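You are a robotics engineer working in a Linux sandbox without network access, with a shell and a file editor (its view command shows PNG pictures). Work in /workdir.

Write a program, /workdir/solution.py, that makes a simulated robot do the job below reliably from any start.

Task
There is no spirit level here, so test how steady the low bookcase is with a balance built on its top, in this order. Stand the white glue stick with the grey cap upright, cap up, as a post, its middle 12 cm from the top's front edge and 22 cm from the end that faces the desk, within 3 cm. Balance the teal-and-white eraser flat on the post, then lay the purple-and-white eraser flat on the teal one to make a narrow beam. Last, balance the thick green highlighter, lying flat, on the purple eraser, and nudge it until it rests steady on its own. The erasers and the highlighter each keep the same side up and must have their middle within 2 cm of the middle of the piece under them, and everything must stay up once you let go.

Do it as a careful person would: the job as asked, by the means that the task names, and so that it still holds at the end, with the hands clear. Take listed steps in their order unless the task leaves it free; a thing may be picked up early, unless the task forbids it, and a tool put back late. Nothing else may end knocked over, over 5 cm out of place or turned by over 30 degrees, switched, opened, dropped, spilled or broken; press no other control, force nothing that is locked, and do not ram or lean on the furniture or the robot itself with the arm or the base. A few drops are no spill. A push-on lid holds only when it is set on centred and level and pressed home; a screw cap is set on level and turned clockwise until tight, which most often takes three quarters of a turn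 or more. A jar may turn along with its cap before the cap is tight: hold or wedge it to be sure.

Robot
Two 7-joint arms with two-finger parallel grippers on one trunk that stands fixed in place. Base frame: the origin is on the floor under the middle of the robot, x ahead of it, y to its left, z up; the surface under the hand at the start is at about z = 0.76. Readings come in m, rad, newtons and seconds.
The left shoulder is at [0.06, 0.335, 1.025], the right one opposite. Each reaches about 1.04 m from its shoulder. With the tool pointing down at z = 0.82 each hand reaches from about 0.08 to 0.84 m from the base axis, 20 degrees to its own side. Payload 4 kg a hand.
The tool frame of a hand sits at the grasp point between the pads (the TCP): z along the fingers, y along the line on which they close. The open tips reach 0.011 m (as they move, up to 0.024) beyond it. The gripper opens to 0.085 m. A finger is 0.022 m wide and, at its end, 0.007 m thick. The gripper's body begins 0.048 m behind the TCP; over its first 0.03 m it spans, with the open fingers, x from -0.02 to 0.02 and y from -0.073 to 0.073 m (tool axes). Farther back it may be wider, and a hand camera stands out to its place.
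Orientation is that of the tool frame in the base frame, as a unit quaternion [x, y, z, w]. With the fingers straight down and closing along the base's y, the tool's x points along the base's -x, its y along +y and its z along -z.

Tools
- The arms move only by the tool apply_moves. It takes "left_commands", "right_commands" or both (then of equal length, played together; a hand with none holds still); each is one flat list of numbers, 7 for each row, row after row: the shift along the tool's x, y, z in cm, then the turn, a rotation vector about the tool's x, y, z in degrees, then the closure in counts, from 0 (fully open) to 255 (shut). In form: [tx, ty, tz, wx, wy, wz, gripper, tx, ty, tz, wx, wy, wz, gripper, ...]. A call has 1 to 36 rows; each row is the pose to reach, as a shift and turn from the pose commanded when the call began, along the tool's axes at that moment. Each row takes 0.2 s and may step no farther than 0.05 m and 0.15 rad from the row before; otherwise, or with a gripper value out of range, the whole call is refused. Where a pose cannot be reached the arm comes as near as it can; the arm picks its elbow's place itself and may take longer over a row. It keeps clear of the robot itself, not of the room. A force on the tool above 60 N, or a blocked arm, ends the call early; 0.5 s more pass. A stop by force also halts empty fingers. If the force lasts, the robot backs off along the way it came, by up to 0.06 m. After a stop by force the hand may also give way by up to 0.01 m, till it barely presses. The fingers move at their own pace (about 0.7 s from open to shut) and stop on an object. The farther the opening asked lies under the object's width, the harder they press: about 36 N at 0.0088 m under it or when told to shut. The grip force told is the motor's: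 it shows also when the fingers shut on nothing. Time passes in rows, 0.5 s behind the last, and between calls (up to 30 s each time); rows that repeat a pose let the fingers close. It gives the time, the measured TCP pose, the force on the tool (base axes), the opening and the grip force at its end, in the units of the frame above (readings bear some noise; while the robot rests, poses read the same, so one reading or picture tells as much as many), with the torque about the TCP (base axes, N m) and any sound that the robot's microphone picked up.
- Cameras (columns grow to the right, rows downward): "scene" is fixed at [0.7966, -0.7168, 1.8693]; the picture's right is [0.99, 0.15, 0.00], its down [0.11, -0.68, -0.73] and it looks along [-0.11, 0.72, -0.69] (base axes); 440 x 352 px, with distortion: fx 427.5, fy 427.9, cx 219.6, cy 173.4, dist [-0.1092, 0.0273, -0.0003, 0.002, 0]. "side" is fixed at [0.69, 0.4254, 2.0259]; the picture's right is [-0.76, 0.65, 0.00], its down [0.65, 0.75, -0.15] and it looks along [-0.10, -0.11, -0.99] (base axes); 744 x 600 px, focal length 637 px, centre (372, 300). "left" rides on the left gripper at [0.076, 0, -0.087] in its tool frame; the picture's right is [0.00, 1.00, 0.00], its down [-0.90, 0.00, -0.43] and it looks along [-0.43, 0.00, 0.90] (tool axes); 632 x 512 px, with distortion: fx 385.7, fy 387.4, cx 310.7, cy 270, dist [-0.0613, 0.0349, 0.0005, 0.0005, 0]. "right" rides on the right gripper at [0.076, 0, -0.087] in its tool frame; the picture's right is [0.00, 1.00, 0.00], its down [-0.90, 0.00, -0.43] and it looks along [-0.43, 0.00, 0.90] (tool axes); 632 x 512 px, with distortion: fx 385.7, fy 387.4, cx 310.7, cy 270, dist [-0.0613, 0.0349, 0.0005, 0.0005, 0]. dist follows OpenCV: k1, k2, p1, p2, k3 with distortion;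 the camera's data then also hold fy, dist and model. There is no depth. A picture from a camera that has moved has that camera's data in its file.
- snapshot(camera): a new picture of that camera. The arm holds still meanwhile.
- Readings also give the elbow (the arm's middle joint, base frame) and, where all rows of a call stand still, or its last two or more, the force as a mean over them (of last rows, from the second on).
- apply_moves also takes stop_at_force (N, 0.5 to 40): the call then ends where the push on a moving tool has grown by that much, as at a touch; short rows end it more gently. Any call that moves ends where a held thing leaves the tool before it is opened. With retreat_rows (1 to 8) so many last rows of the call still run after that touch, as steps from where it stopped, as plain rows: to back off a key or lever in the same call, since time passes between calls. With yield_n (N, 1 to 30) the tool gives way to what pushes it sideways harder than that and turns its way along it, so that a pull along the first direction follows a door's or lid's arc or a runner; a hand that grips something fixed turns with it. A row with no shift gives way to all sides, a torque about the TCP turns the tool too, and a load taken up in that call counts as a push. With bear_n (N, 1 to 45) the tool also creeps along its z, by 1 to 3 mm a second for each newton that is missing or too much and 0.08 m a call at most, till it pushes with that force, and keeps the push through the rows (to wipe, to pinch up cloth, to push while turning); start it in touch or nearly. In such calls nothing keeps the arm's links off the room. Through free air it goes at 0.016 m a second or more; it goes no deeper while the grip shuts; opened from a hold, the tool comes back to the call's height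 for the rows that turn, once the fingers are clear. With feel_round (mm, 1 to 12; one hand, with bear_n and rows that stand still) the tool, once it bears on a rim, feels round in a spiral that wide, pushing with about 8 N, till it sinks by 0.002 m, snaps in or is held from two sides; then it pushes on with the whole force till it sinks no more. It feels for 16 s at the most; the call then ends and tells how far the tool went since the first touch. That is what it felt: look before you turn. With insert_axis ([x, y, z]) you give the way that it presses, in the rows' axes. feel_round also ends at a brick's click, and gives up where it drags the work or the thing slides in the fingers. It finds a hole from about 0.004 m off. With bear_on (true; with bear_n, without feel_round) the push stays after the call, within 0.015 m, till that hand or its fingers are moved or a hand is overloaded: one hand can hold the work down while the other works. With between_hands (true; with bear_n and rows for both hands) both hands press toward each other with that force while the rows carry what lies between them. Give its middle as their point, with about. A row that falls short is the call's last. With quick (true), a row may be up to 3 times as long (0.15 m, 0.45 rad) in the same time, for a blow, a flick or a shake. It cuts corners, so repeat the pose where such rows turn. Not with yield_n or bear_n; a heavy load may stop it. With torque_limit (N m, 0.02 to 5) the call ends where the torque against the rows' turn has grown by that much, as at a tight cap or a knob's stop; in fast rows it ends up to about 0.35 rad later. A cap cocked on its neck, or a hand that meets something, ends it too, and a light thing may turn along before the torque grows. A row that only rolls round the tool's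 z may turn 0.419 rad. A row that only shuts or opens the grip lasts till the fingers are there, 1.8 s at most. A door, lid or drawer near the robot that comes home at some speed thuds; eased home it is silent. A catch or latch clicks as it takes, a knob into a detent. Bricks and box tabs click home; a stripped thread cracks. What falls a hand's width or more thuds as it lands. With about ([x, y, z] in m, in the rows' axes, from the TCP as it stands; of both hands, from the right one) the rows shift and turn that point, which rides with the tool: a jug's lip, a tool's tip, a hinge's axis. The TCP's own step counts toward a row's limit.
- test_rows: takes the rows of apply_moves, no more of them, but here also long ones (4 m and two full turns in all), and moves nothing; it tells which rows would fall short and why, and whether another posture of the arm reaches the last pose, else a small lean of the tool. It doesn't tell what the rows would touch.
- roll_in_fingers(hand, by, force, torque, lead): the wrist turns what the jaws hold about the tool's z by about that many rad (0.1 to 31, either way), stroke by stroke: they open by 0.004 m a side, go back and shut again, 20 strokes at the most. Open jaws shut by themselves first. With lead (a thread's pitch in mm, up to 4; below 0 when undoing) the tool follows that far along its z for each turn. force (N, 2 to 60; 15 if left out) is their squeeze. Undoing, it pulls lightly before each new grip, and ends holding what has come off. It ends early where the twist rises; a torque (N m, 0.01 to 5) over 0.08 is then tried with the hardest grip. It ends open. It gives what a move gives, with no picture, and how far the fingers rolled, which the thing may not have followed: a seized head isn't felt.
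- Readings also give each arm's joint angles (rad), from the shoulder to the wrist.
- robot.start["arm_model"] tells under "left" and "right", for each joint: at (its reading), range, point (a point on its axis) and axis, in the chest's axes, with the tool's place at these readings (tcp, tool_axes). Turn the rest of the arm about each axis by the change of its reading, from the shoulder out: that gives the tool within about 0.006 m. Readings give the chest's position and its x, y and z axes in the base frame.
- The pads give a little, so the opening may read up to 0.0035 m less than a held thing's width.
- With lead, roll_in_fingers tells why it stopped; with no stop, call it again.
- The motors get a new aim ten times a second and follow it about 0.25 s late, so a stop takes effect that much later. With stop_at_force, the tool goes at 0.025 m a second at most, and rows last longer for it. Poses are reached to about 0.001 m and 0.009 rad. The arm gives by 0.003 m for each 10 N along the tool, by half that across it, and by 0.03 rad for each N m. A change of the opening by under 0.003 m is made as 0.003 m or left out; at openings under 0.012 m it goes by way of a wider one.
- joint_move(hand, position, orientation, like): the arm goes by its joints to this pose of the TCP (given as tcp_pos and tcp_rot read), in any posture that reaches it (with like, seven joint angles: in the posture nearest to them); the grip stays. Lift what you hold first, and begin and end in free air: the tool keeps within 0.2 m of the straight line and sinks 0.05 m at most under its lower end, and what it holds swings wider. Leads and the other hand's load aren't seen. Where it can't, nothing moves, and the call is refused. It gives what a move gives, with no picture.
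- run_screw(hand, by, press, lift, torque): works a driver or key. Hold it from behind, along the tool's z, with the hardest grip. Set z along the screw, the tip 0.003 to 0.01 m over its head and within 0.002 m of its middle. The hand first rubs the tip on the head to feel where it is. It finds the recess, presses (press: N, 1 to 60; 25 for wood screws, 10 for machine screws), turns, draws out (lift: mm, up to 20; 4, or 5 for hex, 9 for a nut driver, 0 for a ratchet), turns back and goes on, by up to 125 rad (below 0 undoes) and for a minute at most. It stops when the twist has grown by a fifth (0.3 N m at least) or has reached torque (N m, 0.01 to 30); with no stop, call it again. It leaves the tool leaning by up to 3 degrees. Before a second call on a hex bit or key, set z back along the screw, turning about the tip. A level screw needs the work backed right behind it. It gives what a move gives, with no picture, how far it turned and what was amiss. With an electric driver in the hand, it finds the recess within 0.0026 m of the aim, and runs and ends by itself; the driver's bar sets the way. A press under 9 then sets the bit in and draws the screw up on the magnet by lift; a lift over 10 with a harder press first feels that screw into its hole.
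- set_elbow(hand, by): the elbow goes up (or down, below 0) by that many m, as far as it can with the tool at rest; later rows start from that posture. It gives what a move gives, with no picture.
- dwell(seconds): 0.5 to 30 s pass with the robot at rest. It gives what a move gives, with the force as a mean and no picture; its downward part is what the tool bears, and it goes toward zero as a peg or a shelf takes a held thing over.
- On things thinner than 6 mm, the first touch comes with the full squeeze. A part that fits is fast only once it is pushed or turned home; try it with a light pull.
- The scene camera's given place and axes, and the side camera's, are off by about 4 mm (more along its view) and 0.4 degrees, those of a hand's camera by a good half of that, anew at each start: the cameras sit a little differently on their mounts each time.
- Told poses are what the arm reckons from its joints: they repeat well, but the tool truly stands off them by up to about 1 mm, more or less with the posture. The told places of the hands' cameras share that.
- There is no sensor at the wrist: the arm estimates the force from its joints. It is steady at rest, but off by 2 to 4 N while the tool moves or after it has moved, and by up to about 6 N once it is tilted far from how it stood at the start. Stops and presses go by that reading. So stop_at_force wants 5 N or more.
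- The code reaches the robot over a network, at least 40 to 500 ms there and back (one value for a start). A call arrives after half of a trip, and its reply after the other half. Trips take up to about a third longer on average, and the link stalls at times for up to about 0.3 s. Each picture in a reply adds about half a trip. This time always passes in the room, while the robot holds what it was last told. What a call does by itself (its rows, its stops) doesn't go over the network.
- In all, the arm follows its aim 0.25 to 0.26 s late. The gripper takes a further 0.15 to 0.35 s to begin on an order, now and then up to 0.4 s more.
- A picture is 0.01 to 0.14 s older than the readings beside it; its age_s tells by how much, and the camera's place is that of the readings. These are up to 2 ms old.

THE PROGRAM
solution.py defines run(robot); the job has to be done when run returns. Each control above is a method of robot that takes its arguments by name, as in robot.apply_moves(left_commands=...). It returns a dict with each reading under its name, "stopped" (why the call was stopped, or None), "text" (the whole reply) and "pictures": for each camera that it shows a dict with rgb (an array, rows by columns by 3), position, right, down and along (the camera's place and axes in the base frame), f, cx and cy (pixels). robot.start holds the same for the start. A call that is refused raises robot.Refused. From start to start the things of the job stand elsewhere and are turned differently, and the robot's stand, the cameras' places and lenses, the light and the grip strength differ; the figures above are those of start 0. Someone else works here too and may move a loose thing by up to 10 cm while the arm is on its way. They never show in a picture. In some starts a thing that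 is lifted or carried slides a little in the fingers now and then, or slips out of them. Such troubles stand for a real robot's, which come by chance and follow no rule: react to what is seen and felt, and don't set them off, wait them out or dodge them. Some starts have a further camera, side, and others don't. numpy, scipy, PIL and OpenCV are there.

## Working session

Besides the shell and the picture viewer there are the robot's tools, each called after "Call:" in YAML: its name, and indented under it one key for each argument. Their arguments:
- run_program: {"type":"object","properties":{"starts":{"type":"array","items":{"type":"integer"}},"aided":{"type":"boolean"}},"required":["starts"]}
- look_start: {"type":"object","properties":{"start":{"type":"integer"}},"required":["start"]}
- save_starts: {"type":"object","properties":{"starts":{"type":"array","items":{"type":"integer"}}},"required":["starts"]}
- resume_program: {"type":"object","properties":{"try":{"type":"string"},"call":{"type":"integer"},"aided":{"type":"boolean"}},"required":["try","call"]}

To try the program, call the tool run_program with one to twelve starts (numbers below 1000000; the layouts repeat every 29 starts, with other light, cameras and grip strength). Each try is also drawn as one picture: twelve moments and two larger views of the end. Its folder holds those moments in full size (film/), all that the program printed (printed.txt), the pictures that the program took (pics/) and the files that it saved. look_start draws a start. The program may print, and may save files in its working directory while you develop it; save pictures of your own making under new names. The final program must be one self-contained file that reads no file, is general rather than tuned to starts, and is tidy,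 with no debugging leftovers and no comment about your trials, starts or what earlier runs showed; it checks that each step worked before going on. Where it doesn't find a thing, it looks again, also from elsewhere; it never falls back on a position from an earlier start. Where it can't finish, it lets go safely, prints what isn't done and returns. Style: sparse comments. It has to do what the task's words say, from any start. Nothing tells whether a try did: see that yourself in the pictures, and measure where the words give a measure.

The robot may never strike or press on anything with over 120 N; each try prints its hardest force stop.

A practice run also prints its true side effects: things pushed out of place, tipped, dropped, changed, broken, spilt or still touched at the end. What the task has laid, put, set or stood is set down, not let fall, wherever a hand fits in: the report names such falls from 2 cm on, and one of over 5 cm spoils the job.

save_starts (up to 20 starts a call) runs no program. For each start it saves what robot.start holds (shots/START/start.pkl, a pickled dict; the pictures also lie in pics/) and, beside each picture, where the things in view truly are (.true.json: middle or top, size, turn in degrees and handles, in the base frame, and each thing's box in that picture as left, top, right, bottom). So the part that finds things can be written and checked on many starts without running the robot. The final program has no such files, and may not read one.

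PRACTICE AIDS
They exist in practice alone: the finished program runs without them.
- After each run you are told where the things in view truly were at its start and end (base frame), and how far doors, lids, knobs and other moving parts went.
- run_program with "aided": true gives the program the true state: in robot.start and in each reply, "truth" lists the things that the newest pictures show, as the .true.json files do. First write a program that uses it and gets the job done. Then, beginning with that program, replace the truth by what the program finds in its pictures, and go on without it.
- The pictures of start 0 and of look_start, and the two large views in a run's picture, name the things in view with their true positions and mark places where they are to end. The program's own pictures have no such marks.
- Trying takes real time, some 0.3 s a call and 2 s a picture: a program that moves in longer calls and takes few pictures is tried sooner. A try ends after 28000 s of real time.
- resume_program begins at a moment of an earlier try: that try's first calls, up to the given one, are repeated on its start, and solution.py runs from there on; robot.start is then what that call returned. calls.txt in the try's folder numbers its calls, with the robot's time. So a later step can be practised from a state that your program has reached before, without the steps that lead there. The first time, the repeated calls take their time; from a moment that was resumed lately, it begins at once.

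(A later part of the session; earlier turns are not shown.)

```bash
    profile = [(-0.0485, 0.002), (-0.047, 0.0003), (0.0085, 0), (0.0455, 0), (0.0475, 0.001), (0.0485, 0.003)]
    return Piece("glue stick", (0.097, 0.0252, 0.0252), True, [(PALE, profile)])


GLUE, HIGHLIGHTER = glue_stick(), highlighter()
ORDER = [GLUE, eraser("teal eraser", TEAL), eraser("purple eraser", PURPLE), HIGHLIGHTER]


def resting_poses(piece, z):
    """The ways in which a piece can rest on a level surface at height z."""
    ways = [np.eye(3)] if piece.is_round else [np.eye(3), turn([np.pi / 2, 0, 0])]
    rots = [turn(yaw * UP) @ way for way in ways for yaw in rad(np.arange(0, 360, 10))]
    if piece is GLUE:
        rots[18:] = [turn([0, -np.pi / 2, 0])]
    return [piece.resting(Pose([0, 0, 0], rot), z) for rot in rots]


def guesses(piece, view, top, z):
    """Rough places at height z over the top where the piece's colours and outline suit this view, best first."""
    colour, corners = max(piece.bands, key=lambda band: np.ptp(band[1][:, 0]))
    key = np.array([-0.03 if piece is GLUE else corners[:, 0].mean(), 0, 0])
    pixels = np.argwhere(cv2.erode(np.uint8(view.label * view.open == colour), np.ones((5, 5))))[:, ::-1]
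    if not len(pixels):
        return []
    spots = view.on_plane(pixels, z + 0.012)
    keep = np.unique(np.round(spots[:, :2] / 0.0025) @ [1e4, 1], return_index=True)[1]
    keep = keep[top.holds(spots[keep], -0.01)]
    pixels, spots = pixels[keep], spots[keep]
    tiles = np.round(spots[:, :2] / 0.04) @ [1e4, 1]
    poses, best = resting_poses(piece, z), []
    for tile in np.unique(tiles):
        here = pixels[tiles == tile]
        margin = 0.0025 * view.focal[0] / norm(spots[tiles == tile][0] - view.camera.pos)
        scored = []
        for pose in poses:
            places = view.on_plane(here, pose(key)[2]) - pose.rot @ key
            model = Pose(places.mean(0), pose.rot)
            points, normals, colours = (part[::3] for part in piece.outline(view, model))
            border = view.project(model(points)) - view.project(model(key)) + here[:, None]
            inner, outer = (view.sample(view.label, border + s * normals) == colours for s in (-margin, margin))
            seen = view.shows(border)
            score = (inner * (0.3 + ~outer) * seen).sum(1) / np.maximum(seen.sum(1), 0.8 * len(points))
            score *= top.holds(places, 0.004)
            scored.append((score.max(), Pose(places[score.argmax()], pose.rot)))
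        best += [scored[-1]] * (piece is GLUE) + sorted(scored, key=lambda s: -s[0])[:2]
    return [pose for score, pose in sorted(best, key=lambda s: -s[0])[:8] if score > 0.4]


def cap_shade(views, pose):
    """How much darker the glue stick's +x end is than its body, as a log ratio."""
    shades, line = [], np.outer([0.014, 0.02, 0.026, -0.014, -0.02, -0.026], [1, 0, 0])
    for view in views:
        eye = pose.inverse()(view.camera.pos) * [0, 1, 1]
        pixels = view.project(pose(line + 0.012 * eye / norm(eye)))
        if view.shows(pixels).all():
            light = np.log(view.sample(view.rgb, pixels).sum(-1) + 20)
            shades.append(np.median(light[3:]) - np.median(light[:3]))
    return np.median(shades) if shades else 0.0


def search(piece, views, top, z):
    """Where the piece rests at height z over the top according to these views, or None."""
    fits = [piece.fit_resting(views, guess) for view in views for guess in guesses(piece, view, top, z)]
    for pose, support in sorted(fits, key=lambda fit: -fit[1]):
        if support < 0.55:
            break
        if max(piece.share_in(view, pose) for view in views) < 0.8:
            continue
        if piece is not GLUE:
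            return piece.by_lettering(views, pose)
        shade = cap_shade(views, pose)
        if abs(shade) > 0.12:
            return pose if shade > 0 else pose * Pose([0, 0, 0], turn(np.pi * UP))
    return None


E
cat > part3.py <<'E'
# Planning

class Grasp:
    """A way to take a resting piece. Jaws that come down askew square the piece up as they close."""

    def __init__(self, piece, pose, tool, opening, skew=0.0):
        self.piece, self.opening, self.skew = piece, min(opening, FULL_GAP), skew
        self.width = 2 * piece.half_extent(pose.rot, tool.rot[:, 1])
        self.tilt = np.arccos(-tool.rot[2, 2])
        self.held = tool.inverse() * pose
        self.tool = pose.inverse() * tool.turned(skew * UP, tool(lowest_edge(self.width)))
        self.seen = self.support = None

    def hang(self, rot):
        """How far the piece reaches below the TCP of a tool with these axes."""
        return -self.piece.bottom(Pose([0, 0, 0], rot) * self.held)


def grasps(piece, pose):
    """The grasps that suit a resting piece, each with a cost for being less than ideal."""
    if on_end(pose.rot):
        options = standing_grasps(piece, pose)
    else:
        options = lying_grasps(piece, pose)
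    for cost, tool, skew in options:
        width = 2 * piece.half_extent(pose.rot, tool.rot[:, 1])
        askance = abs(wrapped(bearing(tool.rot[:, 2]) + skew - outward_at(pose.pos)))
        if width < FULL_GAP - 0.015 and askance < rad(110):
            for spare, extra in ((0.03, 0), (0.012, 0.5)):
                opening = (width + 0.03 * abs(np.sin(skew))) / np.cos(skew) + spare
                yield cost + extra + 0.3 * askance, Grasp(piece, pose, tool, opening, skew)


def standing_grasps(piece, pose):
    for azimuth, tilt in itertools.product(outward_at(pose.pos) + rad(np.arange(-75, 76, 15)), rad([40, 50, 60])):
        rot = tool_axes(azimuth, tilt)
        yield abs(tilt - rad(45)), Pose(pose.pos + 0.003 * UP - 0.005 * rot[:, 2], rot), 0.0


def lying_grasps(piece, pose):
    for quarter, tilt in itertools.product(range(4), rad([40, 50, 30, 58, 20])):
        azimuth = bearing(pose.rot[:, 0]) + quarter * np.pi / 2
        rot = tool_axes(azimuth, tilt)
        edge = lowest_edge(2 * piece.half_extent(pose.rot, rot[:, 1]))
        if quarter % 2:
            options = [(ahead, 0) for ahead in (0, -0.004, -0.008)]
        else:
            options = [(share * piece.size[0], 0) for share in (0, -0.2, -0.38, 0.15, 0.32)]
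            options += [(0, skew) for skew in rad([-42, -28, -14, 14, 28, 42]) if piece.is_round]
        for ahead, skew in options:
            tool = Pose(pose.pos + (ahead - 0.002) * heading(azimuth) - rot @ edge, rot)
            tool = tool.shifted((TIP_HEIGHT - piece.half_extent(pose.rot)) * UP)
            yield abs(tilt - rad(40)) + 40 * abs(ahead) + 2.5 * abs(skew), tool, skew


def detour(piece, pose):
    """A cost for the regrasps that a resting piece needs before it can go onto the balance.

    A quarter turn in the hand works best on a side that faces the arm somewhat obliquely."""
    upper, inward = piece.upper_side(pose.rot), outward_at(pose.pos) + np.pi
    if upper[2] > 0.7 or piece is HIGHLIGHTER:
        return 0
    if upper[2] > -0.7:
        return 3 + 3 * abs(abs(wrapped(bearing(upper) - inward)) - 0.7)
    return 14 + 3 * abs(abs(wrapped(2 * (bearing(pose.rot[:, 1]) - inward))) / 2 - 0.7)


class Scene:
    """What is known of the top and the pieces, and which moves of the hand keep clear of them."""

    def __init__(self, top):
        self.top, self.where, self.built = top, {}, 0
        self.chance, self.variety = np.random.default_rng(0), 0.0

    # The pieces' places

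    def site(self):
        return self.top.at(FROM_FRONT, FROM_END)

    def set_top_height(self, z):
        self.where = {piece: pose.shifted((z - self.top.z) * UP) for piece, pose in self.where.items()}
        self.top.z = z

    def loose(self):
        return ORDER[self.built:]

    def missing(self):
        return [piece for piece in self.loose() if piece not in self.where]

    def hiding(self, view, pieces):
        return view.without([self.where[piece](piece.corners) for piece in pieces if piece in self.where])

    def lies_on(self, upper, lower):
        above, below = self.where[upper], self.where[lower]
        return upper.bottom(above) > below.pos[2] and apart(above.pos, below.pos) < 0.035

    def under(self, piece):
        return [other for other in self.where if self.lies_on(piece, other)]

    def over(self, piece):
        """The pieces that rest on this one, uppermost first."""
        return sorted((other for other in self.where if self.lies_on(other, piece)), key=lambda p: -self.where[p].pos[2])

    def locate(self, piece, views):
        """Searches for a piece on the top and then on each of the other pieces; tells whether it was found."""
        self.where.pop(piece, None)
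        pose = search(piece, [self.hiding(view, ORDER[:self.built]) for view in views], self.top, self.top.z)
        for other, below in self.where.items():
            if not pose and not self.over(other):
                pose = search(piece, views, self.top, below.pos[2] + other.half_extent(below.rot))
                pose = pose if pose and apart(pose.pos, below.pos) < 0.03 else None
        if pose:
            self.where[piece] = pose
        return bool(pose)

    def refresh(self, view):
        """Follows the loose pieces in a new view; a piece that is plainly gone is forgotten."""
        for piece in self.loose():
            known = self.where.get(piece)
            if not known:
                self.locate(piece, [view])
                continue
            clear = self.hiding(view, [other for other, pose in self.where.items() if pose.pos[2] > known.pos[2] + 0.01])
            in_view = piece.share_in(clear, known)
            pose, support = piece.fit_resting([clear], known) if in_view > 0.5 else (known, 0)
            if support > 0.6:
                self.where[piece] = piece.by_lettering([clear], pose) if in_view > 0.7 else known
            elif not self.locate(piece, [view]) and (in_view < 0.75 or support > 0.4):
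                self.where[piece] = known

    def stack(self):
        """The pieces that are stacked in their order at the site, whether well or not."""
        post = self.where.get(GLUE)
        if not post or not on_end(post.rot) or apart(post.pos, self.site()) > 0.04:
            return []
        pairs = itertools.takewhile(lambda p: p[1] in self.where and self.lies_on(p[1], p[0]), zip(ORDER, ORDER[1:]))
        return [GLUE] + [upper for _, upper in pairs]

    def offset(self, piece):
        """How far a piece's middle lies from where it belongs."""
        level = ORDER.index(piece)
        return apart(self.where[piece].pos, self.where[ORDER[level - 1]].pos if level else self.site())

    def review(self, views):
        """Checks the stack against these views and counts as built only the pieces that are as they should be."""
        stack, confirmed = self.stack(), False
        self.built = len(stack)
        for level, piece in reversed(list(enumerate(stack))):
            clear = [self.hiding(view, stack[level + 1:]) for view in views]
            pose, support = piece.fit_resting(clear, self.where[piece])
            if support > 0.5:
                self.where[piece] = pose if confirmed else piece.by_lettering(clear, pose)
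                confirmed = True
            elif not confirmed:
                del self.where[piece]
                self.built = level
        for view in views:
            self.refresh(view)
        good = list(itertools.takewhile(lambda piece: piece.is_right_way_up(self.where[piece].rot, 15)
                                        and self.offset(piece) < (0.026 if piece is GLUE else 0.014), self.stack()))
        if good and len(self.stack()) < len(ORDER) and apart(self.where[good[-1]].pos, self.where[GLUE].pos) > 0.005:
            good.pop()
        self.built = len(good)

    def in_the_way(self, piece):
        """The pieces that have to go before this one can be put in its place."""
        on_site = [other for other, pose in self.where.items() if other is not piece and not self.over(other)
                   and apart(pose(other.skin), self.site()).min() < 0.035 and other in self.loose()]
        return self.over(piece)[:1] or [other for other in on_site if piece is GLUE or self.under(other)]

    def neighbours(self, piece):
        """The free pieces near this one: the loose ones first, then the uppermost of the balance."""
        distances = {other: apart(pose.pos, self.where[piece].pos) for other, pose in self.where.items()}
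        return sorted((other for other in distances if 0 < distances[other] < 0.14 and not self.over(other)),
                      key=lambda other: distances[other] + (other not in self.loose()))

    # Keeping clear

    def obstacles(self, but=()):
        return np.vstack([self.top.fixtures] + [pose(piece.skin) for piece, pose in self.where.items() if piece not in but])

    def strain(self, tool, gap, points, load=None):
        """A cost for being near things or near the arm's limits; infinite where the pose won't do."""
        cost = arm_strain(tool)
        if cost == np.inf:
            return cost
        corners = hand_corners(tool, gap)
        heights = np.where(self.top.holds(corners, -0.03), corners[..., 2] - self.top.z, 1).min(1)
        boxes, local = hand_boxes(gap), tool.inverse()(points)
        local[:, 1] = np.abs(local[:, 1])
        local = local[(local[:, 1] < 0.1) & (np.abs(local[:, 0]) < 0.13) & (local[:, 2] < 0.05)]
        room = min(box_distance(local[:, None], boxes[:, 0], boxes[:, 1]).min(initial=1),
                   self.top.depth - self.top.measure(corners)[0].max(), heights[2:].min())
        if load:
            half = load.piece.size / 2
            room = min(room, box_distance((tool * load.held).inverse()(points), -half, half).min())
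        return np.inf if room < 0.002 or heights.min() < 0.001 else cost + 60 * max(0, 0.018 - room)

    def way_strain(self, poses, gap, points, load=None):
        worst = 0
        for first, second in zip(poses, poses[1:]):
            for pose in first.way_to(second, 0.015, 0.15):
                worst = max(worst, self.strain(pose, gap, points, load))
                if worst == np.inf:
                    return worst
        return worst

    def raised(self, pose):
        return pose.at_height(max(pose.pos[2], self.top.z + TRAVEL_HEIGHT))

    def shaft_strain(self, tool, gap, points):
        """The strain of moving between this pose and the travel height above it."""
        strain = self.strain(tool, gap, points)
        return strain if strain == np.inf else max(strain, self.way_strain([tool, self.raised(tool)], gap, points))

    def exposure(self, spot):
        """A cost for holding a load where a fall would take it off the top."""
        return 12 * max(0, 0.09 - min(self.top.measure(spot)))

    def route(self, start, end, gap, load=None):
        """The cheapest way up, across and on to the end, with its cost. It may bow out or turn the long way round."""
        points, short, options = self.obstacles(), start.turn_to(end), []
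        for spin in [short] if norm(short) < 1.5 else [short, short * (1 - 2 * np.pi / norm(short))]:
            halfway = turn(spin / 2) @ start.rot
            lowest = self.top.z + TRAVEL_HEIGHT
            if load:
                lowest = self.top.z + CARRY_HEIGHT + max(load.hang(rot) for rot in (start.rot, halfway, end.rot))
            heights = {max(lowest, start.pos[2]), *(lowest + np.array([0, 0.015, 0.04, 0.08, 0.11, 0.14]))}
            for z, bow in itertools.product(heights, (0, 0.02, 0.04, 0.07)):
                first, last = start.at_height(z), end.at_height(z)
                middle = Pose((first.pos + last.pos) / 2 - bow * self.top.axes[0], halfway)
                cost = 0.1 * norm(spin) + 5 * bow + 2 * (abs(z - start.pos[2]) + abs(z - end.pos[2]))
                if load:
                    cost += (z - lowest) * (3 + 40 * apart(start.pos, end.pos)) + self.exposure(middle.pos)
                if not load or self.top.holds(middle.pos, 0.035):
                    options.append((cost, [start, first, middle, last, end]))
        return cheapest(options, lambda way: self.way_strain(way[int(way[1].pos[2] > start.pos[2]):], gap, points, load))

    # Choosing grasps and places

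    def free_spots(self, piece, near):
        """The handiest free spots of the top, each with a cost."""
        points = np.vstack([self.obstacles([piece]), self.site()])
        spots = lattice(self.top.at(0.08, 0.08), *0.035 * self.top.axes, (3, 12)).reshape(-1, 3)
        costs = [2 * apart(spot, near) + 15 * max(0, 0.11 - apart(points, spot).min()) + 8 * apart(spot, SHOULDER)
                 for spot in spots]
        return [(costs[n] - min(costs), spots[n]) for n in np.argsort(costs)[:5] if apart(spots[n], self.site()) > 0.09]

    def seats(self, piece, rot):
        """The poses in which a piece of this attitude goes onto the balance, each with a cost."""
        if piece is GLUE:
            shifts = [np.zeros(3)] + [0.015 * heading(a) for a in rad(np.arange(0, 360, 45))]
            return [(40 * norm(shift), piece.resting(Pose(self.site() + shift, turn(yaw * UP) @ rot), self.top.z))
                    for shift in shifts for yaw in rad(np.arange(0, 360, 15))]
        post, below = self.where[GLUE].pos, ORDER[self.built - 1]
        if below is GLUE:
            # A beam at 45 degrees to the arm lets the hand come along it and, from the highlighter's side, across it.
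            side = self.where[HIGHLIGHTER].pos - post if HIGHLIGHTER in self.where else -self.top.axes[1]
            beam = outward_at(post) + np.pi / 4 * np.sign(wrapped(bearing(side) - outward_at(post)))
            yaws = [(quarter % 2, beam + quarter * np.pi / 2) for quarter in range(4)]
        else:
            beam = bearing(self.where[below].rot[:, 0]) + (np.pi / 2 if piece is HIGHLIGHTER else 0)
            yaws = [(0, beam), (0, beam + np.pi)]
        z = self.where[below].pos[2] + below.half_extent(self.where[below].rot)
        return [(cost, piece.resting(Pose(post, turn((yaw - bearing(rot[:, 0])) * UP) @ rot), z)) for cost, yaw in yaws]

    def places(self, grasp, spots):
        """Yields (cost, pose) for the grasped piece, best first: on the given spots, or else on the balance."""
        piece, options = grasp.piece, []
        for quarter in (0, 1, -1) if spots or piece is GLUE else (0,):
            rot = piece.levelled(turn([0, quarter * np.pi / 2, 0]) @ tool_axes(0, grasp.tilt) @ grasp.held.rot)
            if spots and (piece is GLUE or not on_end(rot)):
                poses = [(cost, piece.resting(Pose(spot, turn(yaw * UP) @ rot), self.top.z))
                         for cost, spot in spots for yaw in rad(np.arange(0, 360, 15))]
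                options += [(cost + abs(quarter) + detour(piece, pose), pose) for cost, pose in poses]
            elif not spots and piece.is_right_way_up(rot, 12):
                options += self.seats(piece, rot)
        points = self.obstacles([piece] if spots else [piece, *ORDER[:self.built]])

        def awkwardness(pose):
            tool = pose * grasp.held.inverse()
            cost = self.strain(tool, grasp.width, points, grasp)
            if cost < np.inf:
                cost += 0.3 * abs(wrapped(bearing(tool.rot[:, 2]) - outward_at(tool.pos)))
                cost += self.shaft_strain(tool, grasp.width + 0.012, points)
            return cost / 2

        return ranked(options, awkwardness)

    def best_grasp(self, piece, to_balance):
        pose = self.where[piece]
        spots = None if to_balance else self.free_spots(piece, pose.pos)
        points = self.obstacles([piece, *self.under(piece)])

        def difficulty(grasp):
            tool = pose * grasp.tool
            cost = self.shaft_strain(tool, grasp.opening, points)
            if cost < np.inf and grasp.skew:
                cost += self.strain(tool, grasp.width, points, grasp)
            return cost if cost == np.inf else cost + next(self.places(grasp, spots), (np.inf,))[0]

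        options = [(cost + self.variety * self.chance.random(), grasp) for cost, grasp in grasps(piece, pose)]
        return cheapest(options, difficulty)[1]

    def best_stroke(self, piece):
        """A pose of the shut fingers just over a round piece, from which a stroke sideways rolls it back."""
        pose, points, options = self.where[piece], self.obstacles([piece]), []
        if piece.is_right_way_up(pose.rot, 9) or self.under(piece):
            return None
        stroke = self.stroke(piece)
        for azimuth, tilt in itertools.product(bearing(pose.rot[:, 0]) + rad([0, 180]), rad([40, 50, 30])):
            rot = tool_axes(azimuth, tilt)
            tool = Pose(pose.pos + (piece.size[2] / 2 + 0.004) * UP - stroke / 4 - rot @ lowest_edge(0), rot)
            options.append((abs(tilt - rad(40)), Grasp(piece, pose, tool, 0)))
        return cheapest(options, lambda grasp: self.shaft_strain(pose * grasp.tool, 0, points)
                        + self.strain((pose * grasp.tool).shifted(stroke / 2), 0.03, points, grasp))[1]

    def stroke(self, piece):
        """The finger travel that rolls the lettering to the top, or as far that way as the fingertips are wide."""
        rot = self.where[piece].rot
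        roll = np.arctan2(rot[2, 1], rot[2, 2]) % (2 * np.pi)
        roll -= 2 * np.pi * (roll > rad(255))
        return np.cross(UP, rot[:, 0]) * piece.size[2] * np.clip(roll, -1.1, 1.1)

    def way_for(self, load, start, to_balance):
        """A goal for the load and the tool's way to near it: over it on the top, or level with it beside the post."""
        spots = None if to_balance else self.free_spots(load.piece, start.pos)
        plans = []
        for cost, goal in itertools.islice(self.places(load, spots), 12):
            over = (goal * load.held.inverse()).shifted(CARRY_HEIGHT * UP)
            stops = self.waiting_places(load, start, over) if to_balance and self.built else [(0, over)]
            for more, stop in itertools.islice(stops, 4):
                length, way = self.route(start, stop, load.width, load)
                if way:
                    plans.append((cost + more + length, goal, way))
            if len(plans) >= 4:
                break
        if not plans:
            raise Trouble(f"there is no way to carry the {load.piece.name}")
        return min(plans, key=lambda plan: plan[0])[1:]

    def waiting_places(self, load, start, over):
        """Yields (cost, pose) beside the post where the load can rise clear of everything, best first."""
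        points, others = self.obstacles(), self.obstacles(ORDER[:self.built])
        stops = [over.shifted(distance * heading(a)) for a in rad(np.arange(0, 360, 20)) for distance in (0.08, 0.105)]
        options = [(2 * apart(stop.pos, start.pos) + 3 * apart(stop.pos, over.pos) + self.exposure(stop.pos)
                    + 15 * max(0, 0.06 - apart(others, stop.pos).min()), stop) for stop in stops]
        low = self.top.z + CARRY_HEIGHT + load.hang(over.rot)
        return ranked(options, lambda stop: self.way_strain([stop.at_height(low), stop, over], load.width, points, load))


E
cat > part4.py <<'E'
# Motion

class Arm:
    def __init__(self, robot, side):
        self.robot, self.side = robot, side
        self.read(robot.start)
        self.aim, self.opening = self.tool, self.gap

    def read(self, reply):
        pos, rot, self.gap, self.squeeze, self.force, self.joints = (
            np.array(reply[f"{self.side}_{name}"]) for name in
            ("tcp_pos", "tcp_rot", "finger_gap", "grasp_force", "ft_force", "joint angles"))
        self.tool = Pose(pos, Rot.from_quat(rot).as_matrix())
        return reply

    def play(self, rows, **options):
        """Plays up to 36 rows of (pose, opening); tells whether they ran to their end."""
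        commands = []
        for pose, opening in rows:
            step = self.aim.inverse() * pose
            commands += [*100 * step.pos, *Rot.from_matrix(step.rot).as_rotvec(degrees=True),
                         np.clip(255 * (1 - opening / FULL_GAP), 0, 255)]
        reply = self.read(self.robot.apply_moves(**{f"{self.side}_commands": list(map(float, commands))}, **options))
        goal, self.opening = rows[-1]
        arrived = not reply["stopped"] and self.tool.is_near(goal, 0.012, 0.06)
        self.aim = goal if arrived else self.tool
        return arrived

    def move(self, *goals, step=0.03, swing=0.12, guard=None):
        """Goes straight from goal to goal; tells whether it got to the last."""
        way = [pose for first, second in zip((self.aim, *goals), goals) for pose in first.way_to(second, step, swing)]
        options = {"stop_at_force": guard} if guard else {}
        for first in range(0, len(way), 36):
            if not self.play([(pose, self.opening) for pose in way[first:first + 36]], **options):
                return False
        if norm(self.tool.pos - self.aim.pos) > 0.002:
            self.aim = Pose(self.tool.pos, self.aim.rot)
        return True

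    def go(self, *goals, **options):
        if not self.move(*goals, **options):
            raise Trouble("the hand did not get where it was sent")

    def jaws(self, opening, rows):
        self.play([(self.aim, gap) for gap in np.linspace(self.opening, min(opening, FULL_GAP), rows + 1)[1:]])

    def wait(self, seconds):
        self.read(self.robot.dwell(seconds=seconds))

    def is_wound_up(self):
        return (np.abs(self.joints[[2, 4, 6]]) > (1.0, 2.4, 2.8)).any() or self.joints[5] < 0

    def unfold(self, goal):
        """Takes up the plain elbow-up posture that the plans count on."""
        self.read(self.robot.joint_move(hand=self.side, position=goal.pos.tolist(), like=[0, 0, 0, 1.6, 0, 0.7, 0],
                                        orientation=Rot.from_matrix(goal.rot).as_quat().tolist()))
        self.aim = goal

    def lower_to_touch(self, depth):
        """Sinks in millimetre steps till the tool stalls against a rising force; tells whether it did."""
        heights, forces = [self.tool.pos[2]], [self.force[2]]
        for _ in range(round(depth / 0.001)):
            if not self.play([(self.aim.shifted(-0.001 * UP), self.opening)]):
                return False
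            heights.append(self.tool.pos[2])
            forces.append(self.force[2])
            stalled = len(heights) > 2 and heights[-3] - heights[-1] < 0.0006 and forces[-1] - forces[-3] > 1
            if stalled or len(heights) > 2 and forces[-1] - min(forces) > 6:
                return self.play([(self.aim.at_height(max(self.aim.pos[2], heights[-1] - 0.0005)), self.opening)])
        return False


HOME = Pose([0.48, 0.28, 1.24], tool_axes(0, rad(45)))


class Builder:
    def __init__(self, robot):
        self.robot, self.arm = robot, Arm(robot, "left")
        self.camera = self.scene = self.load = None

    # Looking

    def look(self):
        view = View(self.robot.snapshot(camera="left")["pictures"]["left"], self.arm.tool, self.arm.gap)
        return self.camera.prepare(view) if self.camera else view

    def survey(self):
        """Finds the top and the pieces from high above, widening the round of looks where needed."""
        idle = Arm(self.robot, "right")
        idle.move(Pose([0.30, -0.22, 1.22], idle.aim.rot))
        self.arm.opening = FULL_GAP
        self.arm.unfold(HOME)
        rounds = [[(0.50, 0.25, 1.30, 0, 48), (0.58, 0.38, 1.20, -12, 45),
                   (0.62, 0.20, 1.26, 0, 38), (0.58, 0.05, 1.20, 12, 45)],
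                  [(0.50, -0.05, 1.32, -10, 42), (0.45, 0.20, 1.20, 0, 58), (0.50, 0.50, 1.32, 5, 42)]]
        views = []
        for stations in rounds:
            for x, y, z, azimuth, tilt in stations:
                self.arm.go(Pose([x, y, z], tool_axes(rad(azimuth), rad(tilt))))
                views.append(self.look())
            try:
                self.camera = Camera(views)
                self.scene = Scene(Top([self.camera.prepare(view) for view in views]))
                break
            except Trouble:
                if stations is rounds[-1]:
                    raise
        for piece in ORDER:
            self.scene.locate(piece, views)

    def find_missing(self):
        """Looks along the top, from in front and then from either side, till all loose pieces are found."""
        scene, top, views = self.scene, self.scene.top, []
        rounds = ((-0.08, 0.28, 0, 45), (0.03, 0.22, -20, 38), (-0.03, 0.22, 30, 45))
        for (x, height, azimuth, tilt), y in itertools.product(rounds, np.arange(0, top.length, 0.15)):
            if not scene.missing():
                return
            station = Pose(top.at(x, (FROM_END + y) % top.length, height),
                           tool_axes(bearing(top.axes[0]) + rad(azimuth), rad(tilt)))
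            if scene.strain(station, FULL_GAP, scene.obstacles()) < np.inf:
                self.travel(station, FULL_GAP)
                views = [self.look()] + views[:1]
                for piece in scene.missing():
                    if not scene.locate(piece, views[:1]):
                        scene.locate(piece, views)

    def inspect(self):
        """Looks at the balance from above and from in front."""
        site, views = self.scene.site(), []
        for back, tilt in ((0.04, 40), (0.15, 45)):
            station = Pose(site - back * heading(outward_at(site)), tool_axes(outward_at(site), rad(tilt)))
            self.travel(self.scene.raised(station), FULL_GAP)
            views.append(self.look())
        self.scene.review(views)

    # Taking

    def rise(self):
        if self.arm.aim.pos[2] < self.scene.raised(self.arm.aim).pos[2] - 0.003:
            self.arm.move(self.scene.raised(self.arm.aim), step=0.015)
        if self.arm.aim.pos[2] < self.scene.raised(self.arm.aim).pos[2] - 0.03:
            raise Trouble("the hand could not rise")

    def travel(self, goal, opening):
        """Takes the empty hand up and over to a high pose; a wound-up arm is unfolded in free air first."""
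        self.rise()
        self.arm.opening = opening
        _, way = self.scene.route(self.arm.aim, goal, opening)
        if way and not self.arm.is_wound_up() and self.arm.move(*way[1:]):
            return
        self.arm.move(Pose(HOME.pos, self.arm.aim.rot))
        if apart(self.arm.tool.pos, HOME.pos) > 0.06:
            raise Trouble("the hand could not draw back")
        self.arm.unfold(HOME)
        _, way = self.scene.route(HOME, goal, opening)
        if not way:
            raise Trouble("the hand has no free way")
        self.arm.go(*way[1:])

    def approach(self, piece, choose):
        """Comes down to the grasp that `choose` gives, looking at each stage; starts over if the piece has moved.

        Returns the grasp, or None if there is none."""
        scene, stage = self.scene, 0
        for _ in range(18):
            if piece not in scene.where:
                raise Trouble(f"the {piece.name} is not where it was")
            pose = scene.where[piece]
            if stage == 0 and not (grasp := choose()):
                return None
            tool = pose * grasp.tool if not piece.is_round else self.squared(grasp, pose)
            if stage == 0:
                self.travel(scene.raised(tool), grasp.opening)
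            elif scene.shaft_strain(tool, grasp.opening, scene.obstacles([piece, *scene.under(piece)])) == np.inf:
                stage = 0
                continue
            elif stage == 1:
                self.arm.go(tool.at_height(pose.pos[2] + piece.half_extent(pose.rot) + 0.04), step=0.02)
            else:
                self.arm.go(tool.at_height(self.arm.aim.pos[2]))
                if not self.arm.move(tool, step=0.006, guard=8):
                    self.rise()
                    stage = 0
            scene.refresh(self.look())
            if piece not in scene.where or not scene.where[piece].is_near(pose, (0.006, 0.005, 0.003)[stage], 0.2):
                stage = 0
            elif stage == 2:
                return grasp
            else:
                stage += 1
        raise Trouble(f"the {piece.name} did not keep still")

    def feel_top(self):
        """Finds the top's height with the fingertips, which have to end a hair above it."""
        start = self.arm.aim
        if not self.arm.lower_to_touch(0.014):
            raise Trouble("the fingers did not find the top")
        level = hand_corners(self.arm.tool, self.arm.gap)[0, :, 2].min()
        if abs(level - self.scene.top.z) > 0.004:
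            raise Trouble("the fingers met something on the top")
        goal = start.shifted((level - self.scene.top.z) * UP)
        self.scene.set_top_height(level)
        self.arm.go(goal)

    def grip(self, grasp):
        """Shuts the jaws on the piece and measures how it sits in them."""
        piece, arm = grasp.piece, self.arm
        if not on_end(self.scene.where[piece].rot) and not self.scene.under(piece):
            self.feel_top()
        arm.jaws(grasp.width - SQUEEZE, 12 if grasp.skew else 6)
        view = self.look()
        guess = view.tool * grasp.held
        guess = Pose(guess.pos, piece.levelled(guess.rot)).at_height(self.scene.where[piece].pos[2])
        lengthwise = guess.rot[:, 0] * [1, 1, 0]
        pose, support = max((piece.fit_resting([view], guess.shifted(k * lengthwise)) for k in (0, -0.005, 0.005)),
                            key=lambda fit: fit[1])
        if abs(arm.gap - grasp.width) > 0.003 or support < 0.4:
            arm.jaws(grasp.opening, 6)
            raise Trouble(f"the fingers did not get the {piece.name} squarely")
        pose = Pose(pose.pos, guess.rot)
        if piece.is_round:
            pose = piece.by_lettering([view], pose)
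        grasp.held = view.tool.inverse() * pose
        grasp.held.pos[1] = 0
        for _ in range(3):
            pose, support = piece.fit_held(view, pose)
        grasp.seen, grasp.support = view.tool.inverse() * pose, min(support, 0.95)
        self.load = grasp
        del self.scene.where[piece]

    def check_load(self):
        """Checks that the load is still held, and follows any slide by the change in its picture."""
        load, piece = self.load, self.load.piece
        if self.arm.gap < load.width - 0.0035 and self.arm.squeeze < 5:
            self.load = None
            self.arm.wait(1.5)
            raise Trouble(f"the {piece.name} slipped out of the fingers")
        view = self.look()
        before, pads = view.tool * load.seen, view.tool([0, 0, 0.01])
        fits = [piece.fit_held(view, before)]
        if fits[0][1] < 0.8 * load.support:
            drops = np.arange(-0.004, 0.5 * np.ptp(before(piece.skin)[:, 2]), 0.004)
            fits += [piece.fit_held(view, before.shifted(-drop * UP).turned(swing * view.tool.rot[:, 1], pads))
                     for drop in drops for swing in rad(np.arange(-30, 31, 6))]
        pose, support = max(fits, key=lambda f: f[1] - 2 * norm(f[0].pos - before.pos) - 0.4 * norm(before.turn_to(f[0])))
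        if support < 0.35:
            raise Trouble(f"the {piece.name} can't be made out in the fingers")
        if not pose.is_near(before, 0.002, rad(3)):
            seen = view.tool.inverse() * pose
            load.held, load.seen = seen * load.seen.inverse() * load.held, seen
            load.held.pos[1] = 0
        return view

    # Carrying and setting down

    def carry(self, way):
        """Follows a way in short legs, checking the load after each; returns the last view, or None to plan anew."""
        held, view = self.load.held, None
        for leg in [pose for first, second in zip(way, way[1:]) for pose in first.way_to(second, 0.09, 1.0)]:
            goal = leg * held * self.load.held.inverse()
            if view and goal.is_near(self.arm.aim, 0.003, 0.02):
                continue
            arrived = self.arm.move(goal, step=0.012, swing=0.1)
            view = self.check_load()
            if not arrived or not self.load.held.is_near(held, 0.01, rad(6)):
                return None
        return view

    def deliver(self, to_balance):
        for _ in range(4):
            goal, way = self.scene.way_for(self.load, self.arm.aim, to_balance)
            if view := self.carry(way):
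                break
        else:
            raise Trouble(f"the {self.load.piece.name} could not be carried")
        if to_balance and self.scene.built:
            self.check_balance(view)
            self.carry([self.arm.aim, (goal * self.load.held.inverse()).shifted(CARRY_HEIGHT * UP)])
        self.set_down(goal)

    def check_balance(self, view):
        """Checks, as far as the load leaves it in view, that the balance is still there to take it."""
        view = view.without([(view.tool * self.load.held)(self.load.piece.corners)])
        upper = ORDER[self.scene.built - 1]
        known = self.scene.where[upper]
        pose, support = upper.fit_resting([view], known)
        if upper.share_in(view, known) > 0.7 and (support < 0.3 or apart(pose.pos, known.pos) > 0.006):
            raise Trouble(f"the {upper.name} is no longer in its place")

    def set_down(self, goal):
        """Lowers the load onto the goal from just over it and lets go, nudging it back till it rests on its own."""
        load, piece = self.load, self.load.piece
        on_top = piece.bottom(goal) < self.scene.top.z + 0.005
        for _ in range(5):
            for _ in range(4):
                hover = goal.shifted(0.005 * UP)
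                self.arm.move(hover * load.held.inverse(), step=0.005, swing=0.05)
                if (self.check_load().tool * load.held).is_near(hover, 0.0025, rad(3)):
                    break
            touched = self.arm.lower_to_touch(0.025 if on_top else 0.013)
            pose = self.check_load().tool * load.held
            if not touched:
                raise Trouble(f"the {piece.name} found nothing to rest on")
            pose = pose.at_height(goal.pos[2])
            if not pose.is_near(goal, 0.006 if on_top else 0.003, rad(5)):
                continue
            pose = Pose(pose.pos, piece.levelled(pose.rot))
            self.arm.jaws(load.width + 0.006, 10)
            drift = np.zeros(3) if on_top else self.watch(piece, pose)
            if norm(drift) < 0.0015:
                self.scene.where[piece] = pose
                return self.let_go()
            goal = goal.shifted(-0.0015 * drift / norm(drift))
            self.arm.jaws(load.width - SQUEEZE, 8)
        raise Trouble(f"the {piece.name} would not rest steady")

    def watch(self, piece, pose):
        """How far a round piece creeps towards one of the parted fingers."""
        if not piece.is_round:
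            return np.zeros(3)
        self.arm.wait(2.5)
        now, support = piece.fit_resting([self.look()], pose)
        sideways = self.arm.aim.rot[:, 1]
        return sideways * ((now.pos - pose.pos) @ sideways) * (support > 0.25)

    def let_go(self):
        piece, width, self.load = self.load.piece, self.load.width, None
        points = self.scene.obstacles([piece, *(self.scene.under(piece) if piece in self.scene.where else [])])
        roomy = self.scene.shaft_strain(self.arm.aim, width + 0.03, points) < 1
        self.arm.jaws(width + (0.03 if roomy else 0.012), 4)
        self.arm.move(self.arm.aim.shifted(0.05 * UP), step=0.01)

    def free_hand(self):
        """Sets down whatever is held, on a free spot or else on what is right below."""
        try:
            if self.load:
                self.arm.jaws(self.load.width - SQUEEZE, 4)
                self.check_load()
                self.deliver(False)
        except Trouble:
            if self.load:
                self.arm.lower_to_touch(self.arm.aim.pos[2] - self.scene.top.z)
                self.let_go()

    # The job

    def transfer(self, piece, to_balance):
        """Takes a piece to the balance, or to a handier place and attitude on the top; tells whether there is a way."""
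        grasp = self.approach(piece, lambda: self.scene.best_grasp(piece, to_balance))
        if grasp:
            self.grip(grasp)
            self.scene.built = min(self.scene.built, ORDER.index(piece))
            self.deliver(to_balance)
        return bool(grasp)

    def roll_back(self, piece):
        """Rolls a round piece under the fingertips towards having its lettering up; tells whether there is a way."""
        if not self.approach(piece, lambda: self.scene.best_stroke(piece)):
            return False
        stroke = self.scene.stroke(piece)
        if not self.arm.lower_to_touch(0.009):
            raise Trouble(f"the fingers did not find the {piece.name}")
        self.arm.move(self.arm.aim.shifted(-0.001 * UP))
        self.arm.move(self.arm.aim.shifted(stroke), step=0.0015)
        self.arm.move(self.arm.aim.shifted(0.03 * UP), step=0.004)
        self.scene.where[piece] = self.scene.where[piece].shifted(stroke / 2)
        return True

    def advance(self):
        """Puts the next piece on the balance, or makes one move that brings that nearer."""
        scene, piece = self.scene, ORDER[self.scene.built]
        self.find_missing()
        if piece not in scene.where:
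            others = [other for other in scene.loose() if other in scene.where and not scene.over(other)]
            if others:
                self.transfer(scene.chance.choice(others), False)
            raise Trouble(f"the {piece.name} is nowhere to be seen")
        blockers = scene.in_the_way(piece)
        if not blockers and (self.transfer(piece, True) or piece is HIGHLIGHTER and self.roll_back(piece)):
            return
        if not any(self.transfer(other, False) for other in blockers or [piece, *scene.neighbours(piece)]):
            raise Trouble(f"there is no room to take the {piece.name}")

    def attempt(self, step):
        try:
            step()
            return True
        except (Trouble, self.robot.Refused) as trouble:
            print(f"Setback: {trouble}.")
            return False

    def build(self):
        failures = 0
        for _ in range(40):
            failures = 0 if self.attempt(self.advance) else failures + 1
            self.scene.variety = 0.4 * max(0, failures - 1)
            self.attempt(self.free_hand)
            if self.attempt(self.inspect) and self.scene.built == len(ORDER):
                self.arm.wait(3)
                self.attempt(self.inspect)
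            if self.scene.built == len(ORDER) or failures == 8:
                return

    def withdraw(self):
        self.free_hand()
        self.travel(HOME, FULL_GAP)

    def report(self):
        for level, piece in enumerate(ORDER):
            if not self.scene or level >= self.scene.built:
                print(f"Not done: the {piece.name} is not in its place.")
            elif level:
                print(f"The {piece.name} lies {1000 * self.scene.offset(piece):.0f} mm off the middle of the piece below.")
            else:
                x, y = 100 * self.scene.top.measure(self.scene.where[piece].pos)
                print(f"The {piece.name} stands {x:.1f} cm from the front edge and {y:.1f} cm from the desk end.")


def run(robot):
    builder = Builder(robot)
    if builder.attempt(builder.survey):
        builder.attempt(builder.build)
        builder.attempt(builder.withdraw)
    builder.report()
E
cat part1.py part2.py part3.py part4.py > core.py && python -c "import core" && wc -l core.py
```

```text
1450 core.py
```

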